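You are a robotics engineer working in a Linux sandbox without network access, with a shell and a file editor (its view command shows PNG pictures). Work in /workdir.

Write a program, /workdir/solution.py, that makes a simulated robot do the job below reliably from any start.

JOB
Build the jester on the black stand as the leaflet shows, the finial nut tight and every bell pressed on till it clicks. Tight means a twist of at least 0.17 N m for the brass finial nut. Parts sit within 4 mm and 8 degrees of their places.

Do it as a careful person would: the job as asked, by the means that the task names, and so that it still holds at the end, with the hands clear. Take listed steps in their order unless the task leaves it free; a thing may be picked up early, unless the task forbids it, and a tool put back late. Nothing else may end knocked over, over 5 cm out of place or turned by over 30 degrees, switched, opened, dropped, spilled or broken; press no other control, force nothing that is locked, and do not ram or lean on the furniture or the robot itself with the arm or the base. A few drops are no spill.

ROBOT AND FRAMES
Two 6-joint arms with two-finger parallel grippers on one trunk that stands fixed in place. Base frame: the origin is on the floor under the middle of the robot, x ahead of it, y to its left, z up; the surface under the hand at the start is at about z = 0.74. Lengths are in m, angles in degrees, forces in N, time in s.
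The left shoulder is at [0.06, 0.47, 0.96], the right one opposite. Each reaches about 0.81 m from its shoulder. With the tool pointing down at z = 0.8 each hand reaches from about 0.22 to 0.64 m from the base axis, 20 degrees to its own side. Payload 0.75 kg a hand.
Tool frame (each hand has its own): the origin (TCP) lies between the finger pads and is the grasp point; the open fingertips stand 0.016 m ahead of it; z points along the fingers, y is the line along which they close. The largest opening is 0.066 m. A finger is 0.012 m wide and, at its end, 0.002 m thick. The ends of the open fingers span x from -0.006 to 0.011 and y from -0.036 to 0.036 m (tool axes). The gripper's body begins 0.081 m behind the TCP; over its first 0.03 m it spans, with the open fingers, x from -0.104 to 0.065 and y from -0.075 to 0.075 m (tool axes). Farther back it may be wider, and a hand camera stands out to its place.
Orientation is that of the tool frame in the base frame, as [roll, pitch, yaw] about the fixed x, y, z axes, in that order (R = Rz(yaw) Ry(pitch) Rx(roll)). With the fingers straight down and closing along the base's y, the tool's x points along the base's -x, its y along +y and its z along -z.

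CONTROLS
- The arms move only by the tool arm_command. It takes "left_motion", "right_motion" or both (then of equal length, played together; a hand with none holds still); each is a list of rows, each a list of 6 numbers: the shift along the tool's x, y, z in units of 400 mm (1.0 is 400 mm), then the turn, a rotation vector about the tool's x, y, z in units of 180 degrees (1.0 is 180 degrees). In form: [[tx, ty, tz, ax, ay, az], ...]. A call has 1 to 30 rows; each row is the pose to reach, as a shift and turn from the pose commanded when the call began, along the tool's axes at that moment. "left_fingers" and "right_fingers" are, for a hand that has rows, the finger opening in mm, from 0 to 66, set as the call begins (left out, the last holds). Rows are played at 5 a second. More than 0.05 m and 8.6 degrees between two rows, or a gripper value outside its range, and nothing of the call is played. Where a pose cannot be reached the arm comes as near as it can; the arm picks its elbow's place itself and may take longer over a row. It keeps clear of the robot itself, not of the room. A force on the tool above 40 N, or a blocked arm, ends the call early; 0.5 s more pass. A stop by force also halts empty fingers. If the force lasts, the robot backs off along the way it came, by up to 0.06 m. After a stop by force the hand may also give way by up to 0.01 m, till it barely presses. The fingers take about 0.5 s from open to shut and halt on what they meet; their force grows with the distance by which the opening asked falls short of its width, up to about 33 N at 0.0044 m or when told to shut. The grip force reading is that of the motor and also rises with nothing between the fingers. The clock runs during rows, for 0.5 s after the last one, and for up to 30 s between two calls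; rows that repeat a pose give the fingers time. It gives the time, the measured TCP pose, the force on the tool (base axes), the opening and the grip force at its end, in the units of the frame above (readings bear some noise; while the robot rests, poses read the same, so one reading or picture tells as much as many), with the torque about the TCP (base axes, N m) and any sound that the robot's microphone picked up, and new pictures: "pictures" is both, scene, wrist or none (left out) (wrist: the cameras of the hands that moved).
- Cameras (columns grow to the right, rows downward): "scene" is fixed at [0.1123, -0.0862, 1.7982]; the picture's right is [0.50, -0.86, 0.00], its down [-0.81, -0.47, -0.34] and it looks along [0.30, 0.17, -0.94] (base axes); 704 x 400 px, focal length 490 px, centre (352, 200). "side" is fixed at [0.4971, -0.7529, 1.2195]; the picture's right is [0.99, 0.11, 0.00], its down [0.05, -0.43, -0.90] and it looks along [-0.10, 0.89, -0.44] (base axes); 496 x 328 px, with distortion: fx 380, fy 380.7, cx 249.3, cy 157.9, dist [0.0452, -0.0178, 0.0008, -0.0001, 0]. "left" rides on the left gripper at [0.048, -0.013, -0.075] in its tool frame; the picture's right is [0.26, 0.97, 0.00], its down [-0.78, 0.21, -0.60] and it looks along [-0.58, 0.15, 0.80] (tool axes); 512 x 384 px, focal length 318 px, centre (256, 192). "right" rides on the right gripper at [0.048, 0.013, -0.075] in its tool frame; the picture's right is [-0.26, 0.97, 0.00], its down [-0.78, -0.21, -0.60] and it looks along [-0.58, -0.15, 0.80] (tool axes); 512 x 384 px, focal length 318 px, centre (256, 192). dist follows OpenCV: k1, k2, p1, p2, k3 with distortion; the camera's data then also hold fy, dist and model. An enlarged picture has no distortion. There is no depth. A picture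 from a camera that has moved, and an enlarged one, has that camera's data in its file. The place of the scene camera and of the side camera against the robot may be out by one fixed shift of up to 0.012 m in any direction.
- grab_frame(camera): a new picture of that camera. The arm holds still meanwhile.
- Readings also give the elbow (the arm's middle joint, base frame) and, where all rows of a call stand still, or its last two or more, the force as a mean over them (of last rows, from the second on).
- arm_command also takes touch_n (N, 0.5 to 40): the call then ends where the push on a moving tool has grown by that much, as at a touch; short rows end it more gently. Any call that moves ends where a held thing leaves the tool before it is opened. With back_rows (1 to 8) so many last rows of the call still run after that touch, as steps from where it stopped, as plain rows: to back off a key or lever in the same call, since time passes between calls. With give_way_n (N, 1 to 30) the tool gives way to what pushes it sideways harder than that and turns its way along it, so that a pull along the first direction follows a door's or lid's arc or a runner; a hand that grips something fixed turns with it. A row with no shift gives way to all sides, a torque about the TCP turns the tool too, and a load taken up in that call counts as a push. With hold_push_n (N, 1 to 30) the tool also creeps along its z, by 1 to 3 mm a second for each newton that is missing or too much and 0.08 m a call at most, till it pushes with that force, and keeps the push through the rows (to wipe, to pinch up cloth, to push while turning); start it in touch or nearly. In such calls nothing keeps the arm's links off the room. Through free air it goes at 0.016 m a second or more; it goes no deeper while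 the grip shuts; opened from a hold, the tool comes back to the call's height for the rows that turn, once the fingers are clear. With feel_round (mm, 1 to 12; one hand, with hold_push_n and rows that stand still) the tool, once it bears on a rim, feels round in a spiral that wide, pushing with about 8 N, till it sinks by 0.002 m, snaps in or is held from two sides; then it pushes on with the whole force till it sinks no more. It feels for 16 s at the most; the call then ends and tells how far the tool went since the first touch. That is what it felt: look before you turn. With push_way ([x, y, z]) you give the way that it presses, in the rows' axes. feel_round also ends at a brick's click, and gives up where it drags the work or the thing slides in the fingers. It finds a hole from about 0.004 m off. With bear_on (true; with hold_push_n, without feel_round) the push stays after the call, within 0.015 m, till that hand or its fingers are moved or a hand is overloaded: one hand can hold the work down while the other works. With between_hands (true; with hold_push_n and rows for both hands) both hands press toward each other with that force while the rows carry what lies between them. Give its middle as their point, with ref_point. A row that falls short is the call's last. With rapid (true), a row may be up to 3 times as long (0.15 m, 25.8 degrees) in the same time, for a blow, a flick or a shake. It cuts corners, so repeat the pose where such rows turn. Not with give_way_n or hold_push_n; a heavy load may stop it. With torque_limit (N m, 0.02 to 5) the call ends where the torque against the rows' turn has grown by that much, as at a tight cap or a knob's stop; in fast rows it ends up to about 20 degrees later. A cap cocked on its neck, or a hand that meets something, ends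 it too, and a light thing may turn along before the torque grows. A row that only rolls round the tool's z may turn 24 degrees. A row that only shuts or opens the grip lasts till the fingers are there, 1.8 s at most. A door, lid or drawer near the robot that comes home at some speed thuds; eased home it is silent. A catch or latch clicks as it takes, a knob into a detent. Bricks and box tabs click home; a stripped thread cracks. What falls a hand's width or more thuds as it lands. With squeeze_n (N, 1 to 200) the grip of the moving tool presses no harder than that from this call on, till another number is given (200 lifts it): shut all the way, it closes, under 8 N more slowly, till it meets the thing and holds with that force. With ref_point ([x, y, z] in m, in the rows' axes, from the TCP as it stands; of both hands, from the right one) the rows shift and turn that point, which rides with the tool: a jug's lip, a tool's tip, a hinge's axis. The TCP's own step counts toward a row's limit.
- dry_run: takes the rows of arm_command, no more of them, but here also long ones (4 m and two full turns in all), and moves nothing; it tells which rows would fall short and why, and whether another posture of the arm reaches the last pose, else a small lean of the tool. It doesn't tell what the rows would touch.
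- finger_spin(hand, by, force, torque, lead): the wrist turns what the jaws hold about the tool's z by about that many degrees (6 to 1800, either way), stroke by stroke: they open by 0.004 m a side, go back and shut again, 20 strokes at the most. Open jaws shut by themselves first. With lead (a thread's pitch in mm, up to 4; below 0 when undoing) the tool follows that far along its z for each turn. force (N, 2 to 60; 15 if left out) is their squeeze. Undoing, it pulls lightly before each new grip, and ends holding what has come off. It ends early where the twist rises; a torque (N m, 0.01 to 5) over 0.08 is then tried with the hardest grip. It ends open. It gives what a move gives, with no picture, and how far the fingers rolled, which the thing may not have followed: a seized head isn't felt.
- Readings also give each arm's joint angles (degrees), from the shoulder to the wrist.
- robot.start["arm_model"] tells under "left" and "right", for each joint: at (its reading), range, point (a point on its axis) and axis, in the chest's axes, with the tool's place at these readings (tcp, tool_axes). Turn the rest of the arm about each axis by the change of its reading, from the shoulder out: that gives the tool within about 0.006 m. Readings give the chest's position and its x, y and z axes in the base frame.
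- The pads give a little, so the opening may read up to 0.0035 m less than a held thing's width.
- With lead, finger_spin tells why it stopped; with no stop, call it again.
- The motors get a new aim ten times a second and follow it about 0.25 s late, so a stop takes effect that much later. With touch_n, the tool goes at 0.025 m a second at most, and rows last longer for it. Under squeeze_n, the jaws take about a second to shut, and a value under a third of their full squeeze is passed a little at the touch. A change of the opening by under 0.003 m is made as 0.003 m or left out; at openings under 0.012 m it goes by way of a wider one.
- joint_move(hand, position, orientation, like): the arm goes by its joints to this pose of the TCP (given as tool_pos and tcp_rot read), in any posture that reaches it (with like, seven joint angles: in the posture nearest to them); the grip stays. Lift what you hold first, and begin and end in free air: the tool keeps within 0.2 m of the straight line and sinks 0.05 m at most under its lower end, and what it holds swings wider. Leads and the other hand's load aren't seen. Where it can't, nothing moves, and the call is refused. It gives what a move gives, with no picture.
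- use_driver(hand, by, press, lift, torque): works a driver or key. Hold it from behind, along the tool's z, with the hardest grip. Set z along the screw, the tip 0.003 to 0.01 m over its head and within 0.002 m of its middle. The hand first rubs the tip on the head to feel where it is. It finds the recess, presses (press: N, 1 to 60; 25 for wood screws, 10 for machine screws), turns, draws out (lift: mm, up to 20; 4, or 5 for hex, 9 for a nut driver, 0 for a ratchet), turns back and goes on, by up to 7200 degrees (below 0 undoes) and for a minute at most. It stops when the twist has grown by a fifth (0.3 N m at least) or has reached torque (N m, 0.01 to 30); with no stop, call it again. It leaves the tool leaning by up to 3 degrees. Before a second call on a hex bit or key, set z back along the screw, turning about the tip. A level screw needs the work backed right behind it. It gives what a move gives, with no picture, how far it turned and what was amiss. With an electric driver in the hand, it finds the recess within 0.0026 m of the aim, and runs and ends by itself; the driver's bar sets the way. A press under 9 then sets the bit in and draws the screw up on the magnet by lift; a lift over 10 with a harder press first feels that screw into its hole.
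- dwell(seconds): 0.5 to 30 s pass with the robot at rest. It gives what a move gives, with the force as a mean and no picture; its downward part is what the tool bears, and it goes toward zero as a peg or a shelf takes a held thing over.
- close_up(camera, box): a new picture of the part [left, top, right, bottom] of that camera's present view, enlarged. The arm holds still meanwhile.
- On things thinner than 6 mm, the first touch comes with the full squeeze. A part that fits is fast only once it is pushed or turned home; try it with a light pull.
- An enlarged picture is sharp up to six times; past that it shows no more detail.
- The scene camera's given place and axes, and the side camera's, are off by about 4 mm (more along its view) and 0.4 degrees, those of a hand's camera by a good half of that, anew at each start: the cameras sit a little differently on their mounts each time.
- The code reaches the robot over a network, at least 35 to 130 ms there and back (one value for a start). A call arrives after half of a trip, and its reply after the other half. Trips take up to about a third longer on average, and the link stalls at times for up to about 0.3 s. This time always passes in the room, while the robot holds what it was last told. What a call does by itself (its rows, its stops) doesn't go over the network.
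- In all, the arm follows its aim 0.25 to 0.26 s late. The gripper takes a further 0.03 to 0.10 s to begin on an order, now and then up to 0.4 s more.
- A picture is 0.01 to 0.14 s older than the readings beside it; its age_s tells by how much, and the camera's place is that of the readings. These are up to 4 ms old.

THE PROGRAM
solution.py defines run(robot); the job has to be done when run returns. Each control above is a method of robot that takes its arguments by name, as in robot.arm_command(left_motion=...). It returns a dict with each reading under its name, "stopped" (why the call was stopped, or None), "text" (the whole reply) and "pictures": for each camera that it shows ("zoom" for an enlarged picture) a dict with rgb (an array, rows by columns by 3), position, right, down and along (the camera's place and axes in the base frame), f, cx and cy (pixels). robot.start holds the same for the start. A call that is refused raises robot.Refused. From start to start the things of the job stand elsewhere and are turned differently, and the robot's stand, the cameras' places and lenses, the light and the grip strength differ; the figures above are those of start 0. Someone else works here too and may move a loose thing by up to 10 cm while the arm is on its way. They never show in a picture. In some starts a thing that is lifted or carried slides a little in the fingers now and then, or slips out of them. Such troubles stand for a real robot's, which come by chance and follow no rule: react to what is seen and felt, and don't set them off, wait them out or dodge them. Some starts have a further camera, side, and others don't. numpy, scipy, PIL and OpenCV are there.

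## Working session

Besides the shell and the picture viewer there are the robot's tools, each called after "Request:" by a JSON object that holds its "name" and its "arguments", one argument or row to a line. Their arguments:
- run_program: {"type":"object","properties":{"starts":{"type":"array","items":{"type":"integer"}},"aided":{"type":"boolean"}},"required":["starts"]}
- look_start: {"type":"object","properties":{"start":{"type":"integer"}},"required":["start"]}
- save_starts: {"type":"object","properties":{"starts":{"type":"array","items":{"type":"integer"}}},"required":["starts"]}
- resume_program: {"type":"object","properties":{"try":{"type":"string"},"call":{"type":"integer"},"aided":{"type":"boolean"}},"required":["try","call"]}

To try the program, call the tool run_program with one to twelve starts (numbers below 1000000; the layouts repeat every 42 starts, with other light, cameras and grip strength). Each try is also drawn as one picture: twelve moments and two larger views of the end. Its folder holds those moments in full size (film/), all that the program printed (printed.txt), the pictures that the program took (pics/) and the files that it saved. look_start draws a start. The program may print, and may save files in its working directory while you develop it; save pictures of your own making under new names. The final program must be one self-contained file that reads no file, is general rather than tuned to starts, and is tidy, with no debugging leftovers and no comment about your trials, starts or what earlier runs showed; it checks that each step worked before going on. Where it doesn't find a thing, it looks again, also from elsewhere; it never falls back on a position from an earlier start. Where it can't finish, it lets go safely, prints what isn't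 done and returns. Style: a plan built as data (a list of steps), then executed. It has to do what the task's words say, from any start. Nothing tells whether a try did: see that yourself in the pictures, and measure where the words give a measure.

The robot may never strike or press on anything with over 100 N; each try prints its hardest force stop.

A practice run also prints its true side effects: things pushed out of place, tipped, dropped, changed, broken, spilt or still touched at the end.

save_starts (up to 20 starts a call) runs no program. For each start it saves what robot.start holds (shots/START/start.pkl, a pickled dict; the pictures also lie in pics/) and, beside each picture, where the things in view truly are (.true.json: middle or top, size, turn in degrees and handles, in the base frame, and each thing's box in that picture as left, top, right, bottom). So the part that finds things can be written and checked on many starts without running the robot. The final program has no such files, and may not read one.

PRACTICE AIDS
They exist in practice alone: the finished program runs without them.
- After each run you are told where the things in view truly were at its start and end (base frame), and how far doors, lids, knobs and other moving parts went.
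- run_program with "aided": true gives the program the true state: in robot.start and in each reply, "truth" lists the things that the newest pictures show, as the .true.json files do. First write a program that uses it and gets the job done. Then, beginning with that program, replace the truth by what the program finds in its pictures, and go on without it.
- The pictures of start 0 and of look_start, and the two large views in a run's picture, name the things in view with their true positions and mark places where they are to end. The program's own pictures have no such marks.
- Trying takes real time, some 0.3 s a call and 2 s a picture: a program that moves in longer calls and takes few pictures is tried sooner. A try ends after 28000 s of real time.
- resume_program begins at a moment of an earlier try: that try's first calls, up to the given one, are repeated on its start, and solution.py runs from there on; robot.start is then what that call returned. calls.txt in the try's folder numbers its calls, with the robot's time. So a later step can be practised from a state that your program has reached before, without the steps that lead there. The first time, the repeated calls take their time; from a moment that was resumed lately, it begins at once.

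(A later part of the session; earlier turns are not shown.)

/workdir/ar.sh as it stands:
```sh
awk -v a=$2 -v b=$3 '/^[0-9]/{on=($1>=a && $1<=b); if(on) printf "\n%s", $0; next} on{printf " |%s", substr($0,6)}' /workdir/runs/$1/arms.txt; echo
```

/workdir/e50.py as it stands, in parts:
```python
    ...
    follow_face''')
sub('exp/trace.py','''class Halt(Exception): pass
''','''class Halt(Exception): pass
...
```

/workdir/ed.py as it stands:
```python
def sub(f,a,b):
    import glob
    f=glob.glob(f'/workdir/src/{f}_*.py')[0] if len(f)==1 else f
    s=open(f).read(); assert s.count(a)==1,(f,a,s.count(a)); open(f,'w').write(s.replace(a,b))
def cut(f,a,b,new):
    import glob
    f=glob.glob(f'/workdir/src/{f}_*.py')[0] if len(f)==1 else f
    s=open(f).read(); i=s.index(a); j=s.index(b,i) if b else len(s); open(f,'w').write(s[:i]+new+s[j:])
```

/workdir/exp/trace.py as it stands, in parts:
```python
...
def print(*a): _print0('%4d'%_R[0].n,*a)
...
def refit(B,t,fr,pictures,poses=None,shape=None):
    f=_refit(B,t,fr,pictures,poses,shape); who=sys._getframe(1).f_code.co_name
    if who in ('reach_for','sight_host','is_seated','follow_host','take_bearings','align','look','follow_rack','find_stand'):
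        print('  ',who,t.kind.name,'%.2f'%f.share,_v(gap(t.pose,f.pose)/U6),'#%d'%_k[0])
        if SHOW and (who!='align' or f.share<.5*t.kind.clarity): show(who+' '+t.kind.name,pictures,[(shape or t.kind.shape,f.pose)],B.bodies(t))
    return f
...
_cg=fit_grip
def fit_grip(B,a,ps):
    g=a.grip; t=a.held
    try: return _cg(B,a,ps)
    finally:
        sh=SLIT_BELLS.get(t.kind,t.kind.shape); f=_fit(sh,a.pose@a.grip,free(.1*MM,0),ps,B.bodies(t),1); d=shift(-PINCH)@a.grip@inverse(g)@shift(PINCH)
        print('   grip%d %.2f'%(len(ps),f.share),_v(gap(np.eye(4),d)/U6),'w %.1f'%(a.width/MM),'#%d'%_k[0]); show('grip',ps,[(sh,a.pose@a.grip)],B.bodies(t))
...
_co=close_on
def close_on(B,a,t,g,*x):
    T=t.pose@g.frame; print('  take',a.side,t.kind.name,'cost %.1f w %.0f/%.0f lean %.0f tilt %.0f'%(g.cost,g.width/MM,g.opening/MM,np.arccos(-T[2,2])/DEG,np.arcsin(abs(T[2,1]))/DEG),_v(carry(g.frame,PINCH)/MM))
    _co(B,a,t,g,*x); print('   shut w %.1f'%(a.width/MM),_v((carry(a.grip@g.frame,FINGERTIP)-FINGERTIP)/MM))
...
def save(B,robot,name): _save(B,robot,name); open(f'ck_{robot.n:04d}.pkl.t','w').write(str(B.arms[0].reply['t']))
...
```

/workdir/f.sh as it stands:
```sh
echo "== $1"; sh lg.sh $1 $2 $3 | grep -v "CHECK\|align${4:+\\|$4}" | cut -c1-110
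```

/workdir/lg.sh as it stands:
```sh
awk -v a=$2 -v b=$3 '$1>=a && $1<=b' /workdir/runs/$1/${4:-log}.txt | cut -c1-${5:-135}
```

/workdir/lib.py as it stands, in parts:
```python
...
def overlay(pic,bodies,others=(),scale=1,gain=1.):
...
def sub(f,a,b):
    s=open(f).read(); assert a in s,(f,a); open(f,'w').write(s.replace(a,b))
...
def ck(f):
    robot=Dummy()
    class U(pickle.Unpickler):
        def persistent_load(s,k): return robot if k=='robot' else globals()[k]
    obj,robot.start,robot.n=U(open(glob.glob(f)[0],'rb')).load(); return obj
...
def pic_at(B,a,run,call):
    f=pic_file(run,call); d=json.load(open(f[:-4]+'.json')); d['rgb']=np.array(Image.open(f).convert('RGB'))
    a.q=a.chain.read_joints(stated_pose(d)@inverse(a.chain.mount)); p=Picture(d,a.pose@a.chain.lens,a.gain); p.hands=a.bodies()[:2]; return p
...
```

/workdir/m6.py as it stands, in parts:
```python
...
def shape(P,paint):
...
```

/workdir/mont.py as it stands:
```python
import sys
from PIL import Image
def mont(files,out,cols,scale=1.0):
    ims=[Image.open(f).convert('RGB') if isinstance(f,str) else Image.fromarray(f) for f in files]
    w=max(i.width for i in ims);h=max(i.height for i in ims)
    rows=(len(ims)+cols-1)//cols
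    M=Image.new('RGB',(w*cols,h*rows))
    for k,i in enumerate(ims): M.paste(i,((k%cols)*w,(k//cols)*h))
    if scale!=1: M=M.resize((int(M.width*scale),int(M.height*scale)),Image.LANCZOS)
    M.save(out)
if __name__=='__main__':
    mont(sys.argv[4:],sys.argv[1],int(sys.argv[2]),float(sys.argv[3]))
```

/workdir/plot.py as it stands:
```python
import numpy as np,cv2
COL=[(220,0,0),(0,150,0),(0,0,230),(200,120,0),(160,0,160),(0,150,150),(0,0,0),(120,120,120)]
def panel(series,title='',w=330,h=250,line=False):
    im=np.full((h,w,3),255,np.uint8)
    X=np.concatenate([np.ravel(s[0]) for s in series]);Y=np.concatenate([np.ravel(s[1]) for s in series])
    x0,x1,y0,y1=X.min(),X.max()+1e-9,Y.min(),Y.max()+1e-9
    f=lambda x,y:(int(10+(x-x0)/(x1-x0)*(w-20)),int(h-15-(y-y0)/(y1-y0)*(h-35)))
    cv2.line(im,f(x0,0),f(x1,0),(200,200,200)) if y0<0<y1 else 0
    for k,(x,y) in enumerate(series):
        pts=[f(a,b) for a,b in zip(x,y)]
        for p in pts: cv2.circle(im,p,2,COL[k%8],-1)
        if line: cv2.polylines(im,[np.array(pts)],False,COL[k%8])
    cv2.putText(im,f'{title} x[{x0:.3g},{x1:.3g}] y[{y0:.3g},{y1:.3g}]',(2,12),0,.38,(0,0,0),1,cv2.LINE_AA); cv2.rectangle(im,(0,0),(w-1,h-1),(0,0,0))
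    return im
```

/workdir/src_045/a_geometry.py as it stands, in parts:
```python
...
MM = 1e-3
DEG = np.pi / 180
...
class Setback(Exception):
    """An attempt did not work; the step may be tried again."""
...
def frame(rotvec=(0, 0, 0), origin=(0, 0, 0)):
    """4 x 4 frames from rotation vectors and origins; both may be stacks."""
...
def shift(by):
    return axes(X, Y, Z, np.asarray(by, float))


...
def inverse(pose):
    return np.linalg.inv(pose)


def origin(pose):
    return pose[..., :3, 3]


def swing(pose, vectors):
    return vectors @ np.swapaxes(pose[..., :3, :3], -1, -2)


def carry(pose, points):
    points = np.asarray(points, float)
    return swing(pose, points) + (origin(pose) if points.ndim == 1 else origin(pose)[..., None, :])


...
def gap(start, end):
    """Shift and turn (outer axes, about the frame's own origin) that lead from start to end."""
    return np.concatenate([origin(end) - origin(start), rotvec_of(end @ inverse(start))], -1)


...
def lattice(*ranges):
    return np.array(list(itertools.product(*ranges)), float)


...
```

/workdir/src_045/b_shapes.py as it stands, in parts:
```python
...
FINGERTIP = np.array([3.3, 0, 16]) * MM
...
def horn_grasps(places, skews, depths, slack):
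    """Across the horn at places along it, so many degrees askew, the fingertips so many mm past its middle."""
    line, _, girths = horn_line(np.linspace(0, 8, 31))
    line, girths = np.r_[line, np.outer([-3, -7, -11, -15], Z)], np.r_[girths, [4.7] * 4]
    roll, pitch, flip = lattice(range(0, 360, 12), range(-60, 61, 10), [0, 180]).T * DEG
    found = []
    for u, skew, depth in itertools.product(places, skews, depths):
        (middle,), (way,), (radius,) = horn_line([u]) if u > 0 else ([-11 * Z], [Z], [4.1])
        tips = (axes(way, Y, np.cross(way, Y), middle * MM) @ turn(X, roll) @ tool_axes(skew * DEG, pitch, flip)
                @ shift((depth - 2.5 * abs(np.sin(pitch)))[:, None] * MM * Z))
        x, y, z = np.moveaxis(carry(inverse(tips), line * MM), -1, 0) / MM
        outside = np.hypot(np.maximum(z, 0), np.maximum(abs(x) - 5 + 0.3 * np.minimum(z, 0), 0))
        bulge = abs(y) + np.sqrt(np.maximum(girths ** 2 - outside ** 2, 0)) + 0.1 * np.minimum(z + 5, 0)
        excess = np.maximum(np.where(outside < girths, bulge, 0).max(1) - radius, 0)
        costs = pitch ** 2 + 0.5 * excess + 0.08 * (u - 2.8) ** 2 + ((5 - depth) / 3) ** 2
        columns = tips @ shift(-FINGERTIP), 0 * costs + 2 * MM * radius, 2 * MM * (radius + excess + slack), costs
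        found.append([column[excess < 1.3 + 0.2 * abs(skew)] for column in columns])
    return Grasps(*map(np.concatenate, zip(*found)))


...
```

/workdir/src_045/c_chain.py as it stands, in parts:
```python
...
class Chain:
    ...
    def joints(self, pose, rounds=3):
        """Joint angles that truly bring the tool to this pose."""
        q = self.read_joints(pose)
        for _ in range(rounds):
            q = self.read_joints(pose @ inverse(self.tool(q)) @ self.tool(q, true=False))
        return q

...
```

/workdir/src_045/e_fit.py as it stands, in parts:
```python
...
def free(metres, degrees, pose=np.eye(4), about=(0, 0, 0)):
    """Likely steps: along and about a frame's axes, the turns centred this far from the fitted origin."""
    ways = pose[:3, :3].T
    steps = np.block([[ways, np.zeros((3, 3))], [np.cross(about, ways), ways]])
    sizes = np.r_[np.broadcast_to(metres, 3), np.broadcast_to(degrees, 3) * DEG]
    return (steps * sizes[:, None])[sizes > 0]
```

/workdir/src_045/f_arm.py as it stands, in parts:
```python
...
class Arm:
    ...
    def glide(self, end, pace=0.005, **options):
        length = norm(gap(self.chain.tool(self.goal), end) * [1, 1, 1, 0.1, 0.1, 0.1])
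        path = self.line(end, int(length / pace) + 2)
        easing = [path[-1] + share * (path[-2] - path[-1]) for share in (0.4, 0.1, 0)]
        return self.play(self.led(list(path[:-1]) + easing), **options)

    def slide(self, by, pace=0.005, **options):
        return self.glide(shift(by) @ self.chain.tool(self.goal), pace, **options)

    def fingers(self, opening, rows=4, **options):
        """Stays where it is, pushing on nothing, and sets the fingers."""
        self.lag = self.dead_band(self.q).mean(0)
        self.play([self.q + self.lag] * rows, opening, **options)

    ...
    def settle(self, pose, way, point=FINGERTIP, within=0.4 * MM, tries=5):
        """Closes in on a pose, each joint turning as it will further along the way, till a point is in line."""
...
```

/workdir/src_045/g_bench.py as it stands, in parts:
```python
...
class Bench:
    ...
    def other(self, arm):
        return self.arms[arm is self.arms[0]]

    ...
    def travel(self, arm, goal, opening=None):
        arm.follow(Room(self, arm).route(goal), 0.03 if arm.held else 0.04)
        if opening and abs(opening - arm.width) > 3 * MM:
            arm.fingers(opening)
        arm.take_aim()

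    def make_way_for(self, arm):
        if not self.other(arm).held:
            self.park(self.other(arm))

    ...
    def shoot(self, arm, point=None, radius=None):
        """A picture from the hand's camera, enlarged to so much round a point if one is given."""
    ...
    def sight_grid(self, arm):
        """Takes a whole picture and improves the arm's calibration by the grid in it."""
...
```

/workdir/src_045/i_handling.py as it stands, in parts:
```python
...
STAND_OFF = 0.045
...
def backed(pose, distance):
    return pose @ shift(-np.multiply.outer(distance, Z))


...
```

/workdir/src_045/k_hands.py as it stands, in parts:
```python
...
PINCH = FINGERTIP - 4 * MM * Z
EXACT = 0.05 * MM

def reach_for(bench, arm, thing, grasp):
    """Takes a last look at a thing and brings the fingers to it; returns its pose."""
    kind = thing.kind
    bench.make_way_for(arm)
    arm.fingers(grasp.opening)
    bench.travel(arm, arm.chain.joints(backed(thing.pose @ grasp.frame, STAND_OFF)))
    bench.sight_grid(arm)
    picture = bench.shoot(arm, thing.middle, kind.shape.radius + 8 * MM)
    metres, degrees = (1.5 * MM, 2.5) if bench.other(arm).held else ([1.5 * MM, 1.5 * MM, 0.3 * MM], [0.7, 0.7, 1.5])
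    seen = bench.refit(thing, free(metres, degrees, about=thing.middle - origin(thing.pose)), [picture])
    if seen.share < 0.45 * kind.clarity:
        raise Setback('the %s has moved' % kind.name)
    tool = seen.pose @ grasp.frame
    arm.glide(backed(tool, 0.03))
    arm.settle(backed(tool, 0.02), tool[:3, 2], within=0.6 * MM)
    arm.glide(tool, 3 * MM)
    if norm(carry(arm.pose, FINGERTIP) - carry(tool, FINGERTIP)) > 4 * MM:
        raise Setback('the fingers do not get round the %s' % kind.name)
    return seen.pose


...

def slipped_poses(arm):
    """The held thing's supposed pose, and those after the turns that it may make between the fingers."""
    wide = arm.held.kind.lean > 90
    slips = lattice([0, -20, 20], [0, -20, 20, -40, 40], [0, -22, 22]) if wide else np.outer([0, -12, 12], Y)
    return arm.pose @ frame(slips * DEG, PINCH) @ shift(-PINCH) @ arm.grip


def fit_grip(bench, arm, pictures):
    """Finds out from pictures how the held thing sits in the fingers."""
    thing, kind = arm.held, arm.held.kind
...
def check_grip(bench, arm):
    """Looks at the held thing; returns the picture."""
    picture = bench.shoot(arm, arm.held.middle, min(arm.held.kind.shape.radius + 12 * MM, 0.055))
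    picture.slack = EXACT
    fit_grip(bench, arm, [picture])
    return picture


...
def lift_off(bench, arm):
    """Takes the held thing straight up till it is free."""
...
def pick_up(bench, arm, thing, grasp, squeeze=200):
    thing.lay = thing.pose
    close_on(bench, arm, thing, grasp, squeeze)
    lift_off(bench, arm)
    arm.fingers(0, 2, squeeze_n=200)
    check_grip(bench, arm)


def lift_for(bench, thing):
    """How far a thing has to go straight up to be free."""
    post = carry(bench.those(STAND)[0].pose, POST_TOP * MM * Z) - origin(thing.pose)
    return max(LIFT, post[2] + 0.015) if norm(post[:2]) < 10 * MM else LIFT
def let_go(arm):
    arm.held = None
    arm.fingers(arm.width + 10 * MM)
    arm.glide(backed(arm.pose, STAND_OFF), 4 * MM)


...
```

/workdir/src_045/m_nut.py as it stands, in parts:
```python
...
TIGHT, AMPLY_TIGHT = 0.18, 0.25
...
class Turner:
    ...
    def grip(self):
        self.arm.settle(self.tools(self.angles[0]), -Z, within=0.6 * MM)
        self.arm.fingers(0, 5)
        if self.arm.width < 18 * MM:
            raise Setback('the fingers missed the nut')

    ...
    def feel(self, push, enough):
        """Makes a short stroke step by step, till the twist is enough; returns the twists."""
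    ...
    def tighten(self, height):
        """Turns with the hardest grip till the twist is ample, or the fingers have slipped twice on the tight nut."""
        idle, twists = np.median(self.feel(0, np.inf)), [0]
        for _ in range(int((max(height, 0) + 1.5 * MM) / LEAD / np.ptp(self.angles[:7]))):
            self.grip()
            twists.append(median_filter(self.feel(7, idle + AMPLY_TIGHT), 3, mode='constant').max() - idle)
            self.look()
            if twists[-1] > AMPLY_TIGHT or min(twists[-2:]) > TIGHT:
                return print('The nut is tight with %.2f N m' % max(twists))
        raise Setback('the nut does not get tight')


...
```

```bash
cd /workdir && X='press\|sink\|bearings\|follow_host\|sight_host\|grip[23]\|follow_rack'; sh f.sh 045_start24 1135 1215 "$X" | cut -c1-100; sh f.sh 045_start25 565 650 "$X" | cut -c1-100;  sh f.sh 045_start25 1425 1480 "$X" | cut -c1-100; sh f.sh 045_start31 1220 1330 "$X" | cut -c1-100
```

```text
== 045_start24
1136    is_seated green horn 0.45 [-0.1 0.2 -0.3 2.7 -1.4 0.8] #201
1137 FIT green horn t 2032 real 2056
1146    inspect green horn 0.38 [655.0 73.7 747.3] moved 0.7 tilt 90 #202
1146   relay
1146   take left green horn cost 1.1 w 17/22 lean 43 tilt 13 [2.2 -1.9 18.7]
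1151    reach_for green horn 0.22 [-0.0 -0.6 0.1 -0.3 -0.3 0.0] #203
1151 Setback: the green horn has moved
1151   free_hands
1155 FIT green horn t 2060 real 2080
1165    inspect green horn 0.38 [654.9 73.8 746.8] moved 0.5 tilt 90 #204
1165   relay
1165   take left green horn cost 1.1 w 17/22 lean 43 tilt 14 [2.2 -1.9 18.7]
1170    reach_for green horn 0.22 [-0.0 -0.5 0.3 -0.6 -0.3 -0.3] #205
1170 Setback: the green horn has moved
1170   free_hands
1174 FIT green horn t 2091 real 2103
1183    inspect green horn 0.36 [654.8 73.6 746.7] moved 0.2 tilt 90 #206
1183   relay
1183   take left green horn cost 1.1 w 17/22 lean 44 tilt 14 [2.2 -1.9 18.7]
1188    reach_for green horn 0.20 [0.3 -0.9 0.3 -0.3 -0.5 -0.1] #207
1188 Setback: the green horn has moved
1188   free_hands
1192 FIT green horn t 2118 real 2122
1202    inspect green horn 0.36 [654.8 73.7 747.0] moved 0.3 tilt 90 #208
1202   relay
1202   take left green horn cost 1.1 w 17/22 lean 43 tilt 13 [2.2 -1.9 18.7]
1207    reach_for green horn 0.32 [0.2 -0.6 0.0 -0.0 -0.1 -0.1] #209
1215    shut w 17.0 [0.2 -0.0 -0.2]
== 045_start25
 570    inspect crown 0.41 [423.5 248.6 759.9] moved 0.7 tilt 0 #99
 578   take left crown cost 0.0 w 60/66 lean 7 tilt 0 [-0.2 -0.4 8.6]
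 583    reach_for crown 0.41 [-0.3 -0.2 0.1 -0.2 0.1 -0.1] #103
 590 Setback: the fingers do not get round the crown
 590   free_hands
 596 FIT crown t 1122 real 990
 604    inspect crown 0.02 [423.5 248.6 759.9] moved 0.0 tilt 0 #104
 604 Setback: the crown is not where it was
 604   free_hands
 608 FIT crown t 1137 real 1001
 608   look_for
== 045_start25
1434    inspect green horn 0.56 [654.0 -121.5 756.2] moved 0.6 tilt 90 #239
1434   relay
1434   take right green horn cost 2.1 w 17/25 lean 40 tilt 1 [0.6 2.0 10.6]
1439    reach_for green horn 0.39 [0.2 0.5 0.1 0.1 -0.3 -0.0] #240
1447    shut w 17.2 [1.0 -0.0 0.0]
1450    grip1 0.02 [0.0 -0.0 0.0 0.0 -0.0 -0.0] w 16.5 #241
1450 Setback: the green horn is not made out in the fingers
1450   free_hands
1455    grip1 0.04 [0.0 -0.0 0.0 0.0 -0.0 -0.0] w 16.5 #242
1455   set_down
1465 FIT green horn t 2773 real 2813
== 045_start31
1231    inspect green horn 0.47 [581.1 -189.9 769.6] moved 25.9 tilt 108 #195
1239   take right green horn cost 1.3 w 14/23 lean 35 tilt 29 [16.6 -0.5 34.7]
1244    reach_for green horn 0.41 [0.1 0.3 0.1 0.1 -0.0 0.1] #199
1249 Setback: the fingers do not get round the green horn
1249   free_hands
1255 FIT green horn t 2067 real 2243
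1280    inspect green horn 0.04 [592.0 -260.4 735.9] moved 0.0 tilt 39 #203
1280 Setback: the green horn is not where it was
1280   free_hands
1284 FIT green horn t 2116 real 2283
1284   look_for
```

```bash
cd /workdir && cat xs.py; python3 - <<'EOF'
import glob
from PIL import Image
fs=[glob.glob(f'runs/045_start{n}/x{k:03d}*')[0] for n,k in [(24,202),(24,203),(25,103),(25,104),(25,240),(25,241),(25,242),(31,195),(31,199)]]
ims=[]
for f in fs:
    im=Image.open(f)
    for i in range(im.width//512): ims.append(im.crop((512*i,0,512*i+512,384)).resize((384,288)))
W=Image.new('RGB',(384*3,288*((len(ims)+2)//3)))
for i,im in enumerate(ims): W.paste(im,(384*(i%3),288*(i//3)))
W.save('v/a.png')
EOF
sh ar.sh 045_start25 583 591 | cut -c1-190; sh ar.sh 045_start31 1244 1250 | cut -c1-190; sh f.sh 045_start25 608 680 | head -5;  sh f.sh 045_start25 1465 1500 | head
```

```text
import glob,sys
from PIL import Image
run,cols,scale=sys.argv[1],int(sys.argv[2]),float(sys.argv[3]); tiles=[]
for k in sys.argv[4:]:
    im=Image.open(glob.glob(f'/workdir/runs/{run}/x{int(k):03d}_*.jpg')[0])
    tiles+=[im.crop((x,0,x+512,384)).resize((int(512*scale),int(384*scale))) for x in range(0,im.width,512)]
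w,h=tiles[0].size; out=Image.new('RGB',(w*cols,h*((len(tiles)+cols-1)//cols)))
for i,t in enumerate(tiles): out.paste(t,(w*(i%cols),h*(i//cols)))
out.save('/workdir/v/a.png')

584 l q [-31.74 27.09 104.22 -2.40 42.59 11.17] tip [424.3 247.6 787.7] F [-1.9 1.1 3.4] w 64.2 | glide goal-q [0.02 0.31 0.45 0.16 0.00 -0.01] tipgoal [421.1 250.3 783.4]
585 l q [-31.93 28.55 104.52 -2.30 41.32 10.86] tip [422.1 247.8 775.8] F [-6.2 4.3 3.4] w 64.2 | settle goal-q [0.17 0.30 0.02 -0.00 -0.04 0.35] tipgoal [422.0 249.5 773.5]
586 l q [-31.78 28.65 104.45 -2.26 41.49 10.97] tip [422.4 249.1 775.3] F [-6.1 4.7 2.0] w 64.2 | settle goal-q [0.02 0.20 0.09 -0.04 -0.22 0.23] tipgoal [422.0 249.5 773.5]
587 l q [-31.82 28.87 104.46 -2.34 41.17 11.30] tip [422.5 248.5 773.7] F [-4.3 2.1 3.6] w 64.2 | settle goal-q [0.07 -0.02 0.08 0.04 0.10 -0.09] tipgoal [422.0 249.5 773.5]
588 l q [-31.82 28.75 104.77 -2.27 41.17 11.15] tip [421.0 249.6 773.3] F [-5.7 4.1 3.6] w 64.2 | settle goal-q [0.07 0.10 -0.23 -0.02 0.10 0.06] tipgoal [422.0 249.5 773.5]
589 l q [-31.75 28.86 104.47 -2.23 41.46 11.09] tip [422.0 249.7 773.6] F [-5.3 4.5 3.2] w 64.2 | settle goal-q [-0.01 -0.02 0.07 -0.07 -0.18 0.12] tipgoal [422.0 249.5 773.5]
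590 l q [-31.84 29.74 103.70 -2.58 39.47 11.78] tip [430.0 243.3 771.1] F [-13.1 10.3 26.6] w 64.0 | glide goal-q [0.02 2.08 0.40 0.17 -0.71 -0.48] tipgoal [424.0 247.8 753.7]
591 l q [-31.80 29.74 103.68 -2.66 39.39 12.07] tip [430.4 243.2 771.2] F [0.4 0.2 5.2] w 64.2 | fingers goal-q [-0.04 -0.00 0.02 0.08 0.07 -0.30] tipgoal [430.0 243.3 771.1]

1245 r q [16.22 52.73 63.56 36.78 59.13 -31.08] tip [578.6 -214.6 785.7] F [-8.4 -2.4 3.0] w 22.6 | glide goal-q [-0.00 -0.21 0.28 -0.07 -0.23 0.46] tipgoal [578.6 -215.1 786.2]
1246 r q [16.83 53.71 63.28 36.84 58.06 -30.45] tip [578.2 -209.6 777.2] F [-11.0 -3.6 2.5] w 22.6 | settle goal-q [-0.03 0.07 -0.27 0.06 0.16 -0.05] tipgoal [579.0 -209.3 778.0]
1247 r q [16.69 54.14 62.56 37.24 58.52 -30.46] tip [579.7 -209.0 777.5] F [-11.8 -3.6 2.7] w 22.6 | settle goal-q [0.11 -0.36 0.45 -0.34 -0.29 -0.04] tipgoal [579.0 -209.3 778.0]
1248 r q [16.80 54.00 62.67 36.77 58.47 -30.22] tip [579.2 -209.2 777.5] F [-9.8 -3.5 2.6] w 22.6 | settle goal-q [-0.01 -0.22 0.35 0.13 -0.24 -0.28] tipgoal [579.0 -209.3 778.0]
1249 r q [18.09 55.77 60.48 37.59 57.31 -29.63] tip [583.3 -193.7 772.5] F [-11.2 -4.1 9.0] w 22.1 | glide goal-q [-0.16 0.66 0.62 -0.33 -0.29 -0.52] tipgoal [579.7 -197.8 761.7]
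1250 l q [34.91 -20.41 104.98 0.04 85.13 0.30] tip [282.9 628.2 1077.2] F [2.3 0.7 -0.1] w 66.0 | fingers goal-q [-0.04 -0.09 0.11 0.01 -0.12 -0.04] tipgoal [282.9 628.0 1077.1]
== 045_start25
 608 FIT crown t 1137 real 1001
 608   look_for
 661    inspect crown 0.44 [406.2 222.6 759.8] moved 0.5 tilt 0 #105
 669    follow_host stand 0.48 [0.2 -0.3 0.0 0.0 0.0 -0.0] #106
== 045_start25
1465 FIT green horn t 2773 real 2813
1482    inspect green horn 0.69 [403.8 -145.8 756.0] moved 7.1 tilt 90 #243
1492    follow_host crown 0.42 [-0.0 -0.2 0.6 -0.1 -0.2 -0.1] #244
1492    sight_host crown 0.70 [0.1 -0.1 -0.1 -0.0 0.0 0.1] #245
1492    sight_host crown 0.70 [0.1 -0.1 -0.1 0.0 -0.0 0.1] #246
1492   take right green horn cost 0.5 w 17/27 lean 12 tilt 2 [2.0 -0.6 16.4]
1499    reach_for green horn 0.72 [0.1 -0.3 0.0 -0.2 -0.1 -0.1] #247
```

View /workdir/v/a.png

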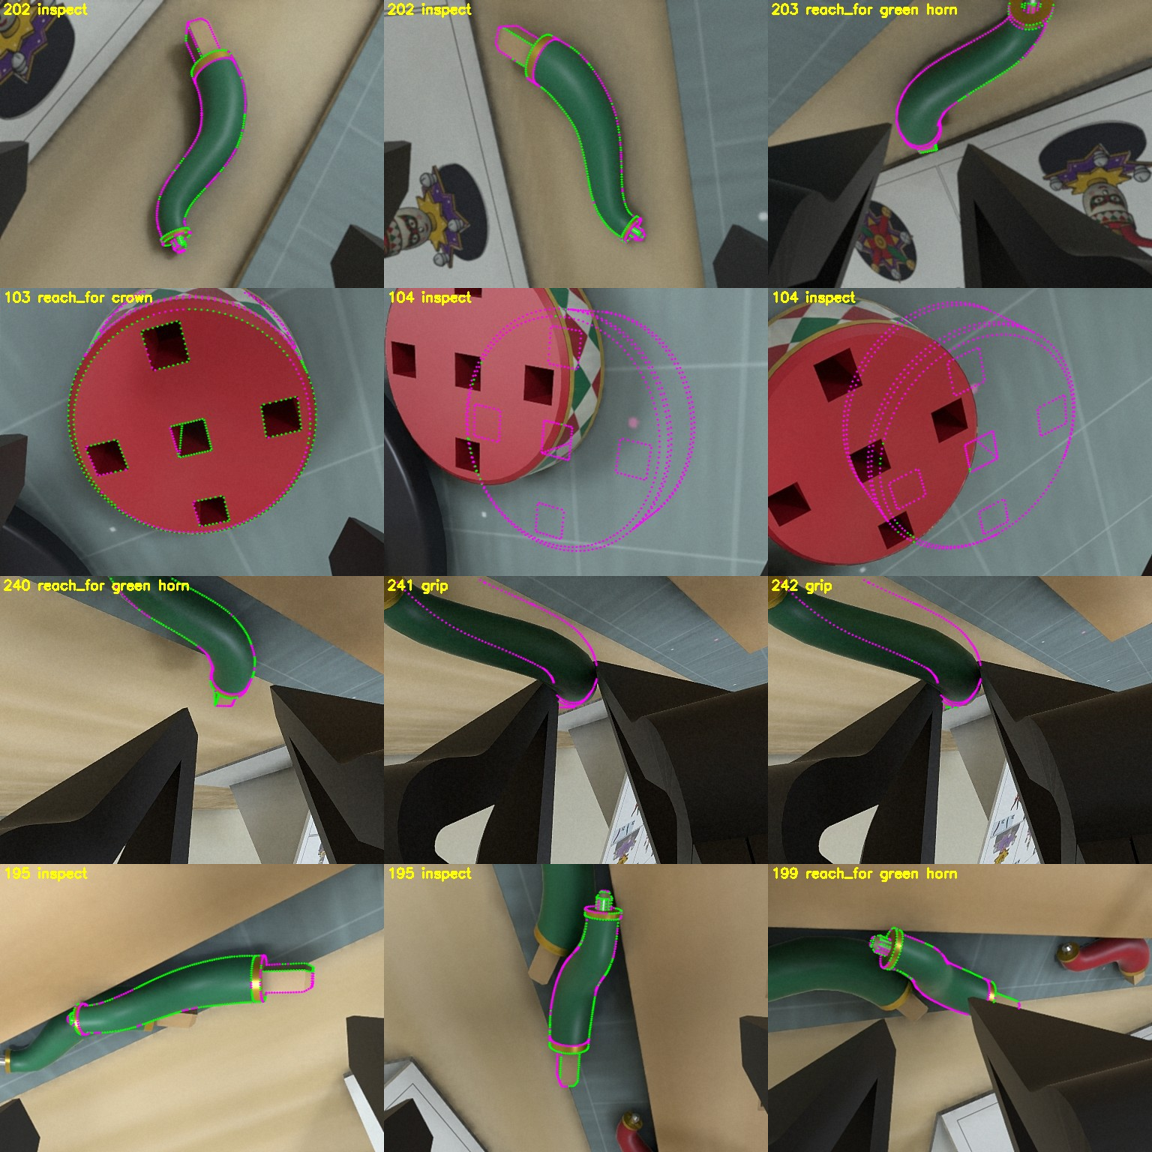

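```bash
cd /workdir && cat > e51.py <<'EOF'
from ed import *
cut('k','def reach_for','def close_on','''def glance_at(bench, arm, thing, least):
    """The pose of a thing before the fingers, if so much of it shows where it is supposed."""
    kind = thing.kind
    picture = bench.shoot(arm, thing.middle, kind.shape.radius + 8 * MM)
    metres, degrees = (1.5 * MM, 2.5) if bench.other(arm).held else ([1.5 * MM, 1.5 * MM, 0.3 * MM], [0.7, 0.7, 1.5])
    seen = bench.refit(thing, free(metres, degrees, about=thing.middle - origin(thing.pose)), [picture])
    if seen.share < least * kind.clarity:
        raise Setback('the %s has moved' % kind.name)
    return seen.pose


def reach_for(bench, arm, thing, grasp):
    """Brings the fingers to a thing, looking on the way whether it is still there; returns its pose."""
    bench.make_way_for(arm)
    arm.fingers(grasp.opening)
    bench.travel(arm, arm.chain.joints(backed(thing.pose @ grasp.frame, STAND_OFF)))
    bench.sight_grid(arm)
    pose = glance_at(bench, arm, thing, 0.33 if bench.setbacks else 0.45)
    tool = pose @ grasp.frame
    arm.glide(backed(tool, 0.03))
    arm.settle(backed(tool, 0.02), tool[:3, 2], within=0.6 * MM)
    glance_at(bench, arm, thing, 0.25 / (1 + bench.setbacks))
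    arm.glide(tool, 3 * MM)
    if norm(carry(arm.pose, FINGERTIP) - carry(tool, FINGERTIP)) > 4 * MM:
        raise Setback('the fingers do not get round the %s' % thing.kind.name)
    return pose


''')
cut('k','def slipped_poses','def fit_grip','''def slipped_poses(arm):
    """The held thing's supposed pose, and those after the turns and slides that it may make between the fingers."""
    wide = arm.held.kind.lean > 90
    turns = lattice([0, -20, 20], [0, -20, 20, -40, 40], [0, -22, 22]) if wide else np.outer([0, -12, 12], Y)
    slides = shift(np.outer(np.arange(6, 31, 6) * MM, -Z))
    return np.r_[arm.pose @ frame(turns * DEG, PINCH) @ shift(-PINCH), slides @ arm.pose] @ arm.grip


''')
sub('k','''    close_on(bench, arm, thing, grasp, squeeze)
    lift_off(bench, arm)
    arm.fingers(0, 2, squeeze_n=200)
    check_grip(bench, arm)
''','''    close_on(bench, arm, thing, grasp, squeeze)
    lift_off(bench, arm)
    arm.fingers(0, 2, squeeze_n=200)
    check_grip(bench, arm)
    if (carry(arm.grip @ grasp.frame, PINCH) - PINCH)[2] > 10 * MM:
        arm.slide(origin(thing.lay - thing.pose) * Z, 2 * MM)
        let_go(arm)
        raise Setback('the %s slides out of the fingers' % thing.kind.name)
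''')
sub('b','+ ((5 - depth) / 3) ** 2\n','+ ((5 - depth) / 3) ** (2 if u > 0 else 6)\n')
sub('m','or the fingers have slipped twice on the tight nut','or the fingers keep slipping on the tight nut')
sub('m','''            if twists[-1] > AMPLY_TIGHT or min(twists[-2:]) > TIGHT:''','''            if twists[-1] > AMPLY_TIGHT or np.sum(np.greater(twists, TIGHT)) > 2:''')
sub('m','np.median(self.feel(0, np.inf)), [0]','np.median(self.feel(0, np.inf)), []')
sub('exp/trace.py',"if who in ('reach_for',","if who in ('glance_at',")
EOF
python3 e51.py; sed -n 30,80p lib.py; ls runs/045_start27/ck*
```

```text
        a=B.arms[side=='right']; a.q=q; B.other(a).q=q2
        p=Picture(d,a.pose@a.chain.lens,a.gain); p.hands=a.bodies()[:2]+B.other(a).bodies(); pics.append(p)
    return B,pics
STARTS=[0,1,2,4,7,9,10,12,14,16,17]
def view_data(n):
    B,out=ck(sorted(glob.glob(f'/workdir/runs/018_start{n}/ck_*'))[-1]); res=[]
    for i,g,ps in out:
        for p in ps: p.rgb=(p.data['rgb']*g).astype(np.float32)
        res.append((B.things[i],ps[:2],ps[2:]))
    return B,res
VS=[1,2,7,9,12,16,19]
import json
def run_pics(B,run,lo,hi):
    out=[]
    for f in sorted(glob.glob(f'/workdir/runs/{run}/pics/*_*.png')):
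        b=os.path.basename(f)[:-4]; k,side=int(b.split('_')[0]),b.split('_')[1]
        if lo<=k<=hi and side in ('left','right'):
            d=json.load(open(f[:-4]+'.json')); d['rgb']=np.array(Image.open(f).convert('RGB')); a=B.arms[side=='right']
            q=a.chain.read_joints(stated_pose(d)@inverse(a.chain.mount)); p=Picture(d,a.chain.predict(q)[0],a.gain); p.hands=a.bodies(q,.066)[:2]+B.other(a).bodies(); p.k=k; out.append(p)
    return out
def pic_file(run,call):
    L=[l.split() for l in open(f'/workdir/runs/{run}/calls.txt')]; ks=[int(l[0]) for l in L if l[3] in('grab_frame','close_up')]
    fs=sorted(glob.glob(f'/workdir/runs/{run}/pics/*.png'),key=lambda f:int(os.path.basename(f).split('_')[0]))
    return fs[ks.index(max(k for k in ks if k<=call))-len(ks)]
def pic_at(B,a,run,call):
    f=pic_file(run,call); d=json.load(open(f[:-4]+'.json')); d['rgb']=np.array(Image.open(f).convert('RGB'))
    a.q=a.chain.read_joints(stated_pose(d)@inverse(a.chain.mount)); p=Picture(d,a.pose@a.chain.lens,a.gain); p.hands=a.bodies()[:2]; return p
def pics_of_calls(B,run,lo,hi):
    ks=[int(l.split()[0]) for l in open(f'/workdir/runs/{run}/calls.txt') if l.split()[3]=='grab_frame']
    n=[int(os.path.basename(pic_file(run,k)).split('_')[0]) for k in ks if lo<=k<=hi]
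    return run_pics(B,run,min(n),max(n))
runs/045_start27/ck_0061.pkl
runs/045_start27/ck_0061.pkl.t
runs/045_start27/ck_0126.pkl
runs/045_start27/ck_0126.pkl.t
runs/045_start27/ck_0202.pkl
runs/045_start27/ck_0202.pkl.t
runs/045_start27/ck_0262.pkl
runs/045_start27/ck_0262.pkl.t
runs/045_start27/ck_0347.pkl
runs/045_start27/ck_0347.pkl.t
runs/045_start27/ck_0410.pkl
runs/045_start27/ck_0410.pkl.t
runs/045_start27/ck_0483.pkl
runs/045_start27/ck_0483.pkl.t
runs/045_start27/ck_0515s.pkl
runs/045_start27/ck_0521s.pkl
runs/045_start27/ck_0644s.pkl
runs/045_start27/ck_0764s.pkl
runs/045_start27/ck_0884s.pkl
runs/045_start27/ck_1004s.pkl
runs/045_start27/ck_1124s.pkl
runs/045_start27/ck_1244s.pkl
runs/045_start27/ck_1364s.pkl
runs/045_start27/ck_1484s.pkl
runs/045_start27/ck_1604s.pkl
```

```bash
cd /workdir && python3 - <<'EOF'
from ed import sub
sub('k','arm.slide(origin(thing.lay - thing.pose) * Z, 2 * MM)','arm.slide(carry((thing.lay - thing.pose) @ grasp.frame, PINCH) * Z, 2 * MM)')
EOF
cat > q30.py <<'EOF'
from lib import *
ims=[]
for run,n,call in [('045_start27',515,515),('045_start25',1450,1450)]:
    B=ck(f'runs/{run}/ck_{n:04d}s.pkl'); a=[a for a in B.arms if a.held][0]
    p=pic_at(B,a,run,call); p.slack=EXACT; g=a.grip
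    kind=a.held.kind
    freedom = free([MM, 0.4 * MM, MM], [2, 3, 2], a.pose, swing(a.pose, PINCH - origin(a.grip)))
    for po in slipped_poses(a):
        f=B.refit(a.held,freedom*3,[p],[po])
        if f.share>.15: print('%.2f'%f.share,'%.4f'%f.merit,gap(np.eye(4),shift(-PINCH)@inverse(a.pose)@f.pose@inverse(g)@shift(PINCH))/np.array([MM]*3+[DEG]*3))
    try: fit_grip(B,a,[p])
    except Setback as e: print(e)
    print(gap(np.eye(4),shift(-PINCH)@a.grip@inverse(g)@shift(PINCH))/np.array([MM]*3+[DEG]*3))
    ims.append(overlay(p,[a.held.body]))
Image.fromarray(np.hstack(ims)).save('v/a.png')
EOF
python3 q30.py
```

```text
0.20 0.0142 [ 0.18  0.22  5.7  -0.58  7.43  3.04]
0.20 0.0161 [  0.38   1.19   5.53  -6.32   7.23 -26.86]
0.21 0.0157 [ 0.42 -0.58  5.39  2.89  7.64 26.84]
0.17 0.0128 [ -0.57   1.5    3.66   2.07 -30.63   5.47]
0.18 0.0127 [ -2.13   2.5    4.83  -7.27 -28.33  -9.49]
0.15 0.0100 [ -0.06   1.4   -3.42  -5.84 -30.26  22.49]
0.21 0.0142 [ 0.24  0.15  3.27 -4.3  23.79  0.55]
0.20 0.0138 [  0.28   0.79   3.46 -11.35  23.01 -19.83]
0.15 0.0077 [ 0.97 -0.06  2.37  2.48 24.07 21.61]
0.19 0.0157 [ -1.79   2.64   2.11  -3.63 -35.79   5.5 ]
0.16 0.0102 [ -2.24  -1.85   1.14   5.02 -43.14  14.02]
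0.20 0.0078 [ 1.39 -1.81  7.34 -2.51 48.33  4.21]
0.19 0.0070 [  1.66  -2.01   2.17  -5.91  41.48 -14.15]
0.20 0.0076 [ 0.85 -1.4   9.39  7.86 53.6  23.92]
0.15 0.0087 [ 1.41  1.06  3.31 -9.5   9.18 -4.81]
0.20 0.0156 [  0.4    1.01   4.71 -14.64   9.08 -31.44]
0.16 0.0092 [  0.57   0.35   4.27 -18.42  -3.55  20.31]
0.20 0.0160 [ -0.3   -2.16   1.79 -15.82 -27.9   -2.27]
0.16 0.0101 [  0.51  -0.37   0.32 -11.07 -20.15 -22.51]
0.23 0.0169 [  0.53  -0.37   1.09 -18.31  22.31   0.45]
0.18 0.0114 [  0.52   0.93   2.07 -12.75  21.66 -25.33]
0.24 0.0174 [  0.71  -1.09   1.3  -11.52  25.51  22.28]
0.16 0.0106 [ -1.15  -1.32  -3.36 -20.25 -32.66  -3.2 ]
0.23 0.0095 [  1.17  -1.28   3.8  -18.2   52.33   4.49]
0.17 0.0069 [  1.14   0.09   6.31 -24.39  55.07 -22.05]
0.24 0.0113 [  1.43  -0.85  -0.76 -14.18  45.83  23.81]
0.21 0.0141 [ 0.23  1.03  4.71 23.22 13.93 -3.86]
0.21 0.0139 [ 0.31  0.81  3.98 21.76 16.41 -2.44]
0.19 0.0124 [  1.58   1.11  -3.99  14.42  13.72 -25.25]
0.17 0.0091 [ 0.61 -0.61  1.37  8.24 21.15 23.54]
0.25 0.0118 [ 0.11  0.22  7.22 24.77 43.05  0.24]
0.27 0.0140 [  0.57   1.08   6.23  20.21  47.07 -24.88]
0.18 0.0063 [ 1.37 -2.58  5.07 15.19 50.83 29.71]
0.20 0.0154 [ 0.08  0.36  6.34 -1.23  7.8  -0.41]
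0.18 0.0122 [-0.23  0.78 16.01 -2.49 12.72  3.55]
0.46 0.0853 [ 3.66  0.37 29.53 -0.17 -0.64  3.12]
0.63 0.1645 [ 4.52 -0.01 29.07  0.42  0.66  3.2 ]
0.65 0.1710 [ 4.53 -0.   29.03  0.39  0.65  3.21]
[ 4.53 -0.   29.03  0.39  0.65  3.21]
0.18 0.0063 [ -0.62   0.1   -0.6  -11.05   3.11  -4.61]
0.15 0.0048 [-0.8  -2.01 -0.38 -1.04 -0.08 -7.61]
the green horn is not made out in the fingers
[ 0. -0.  0.  0. -0. -0.]
```

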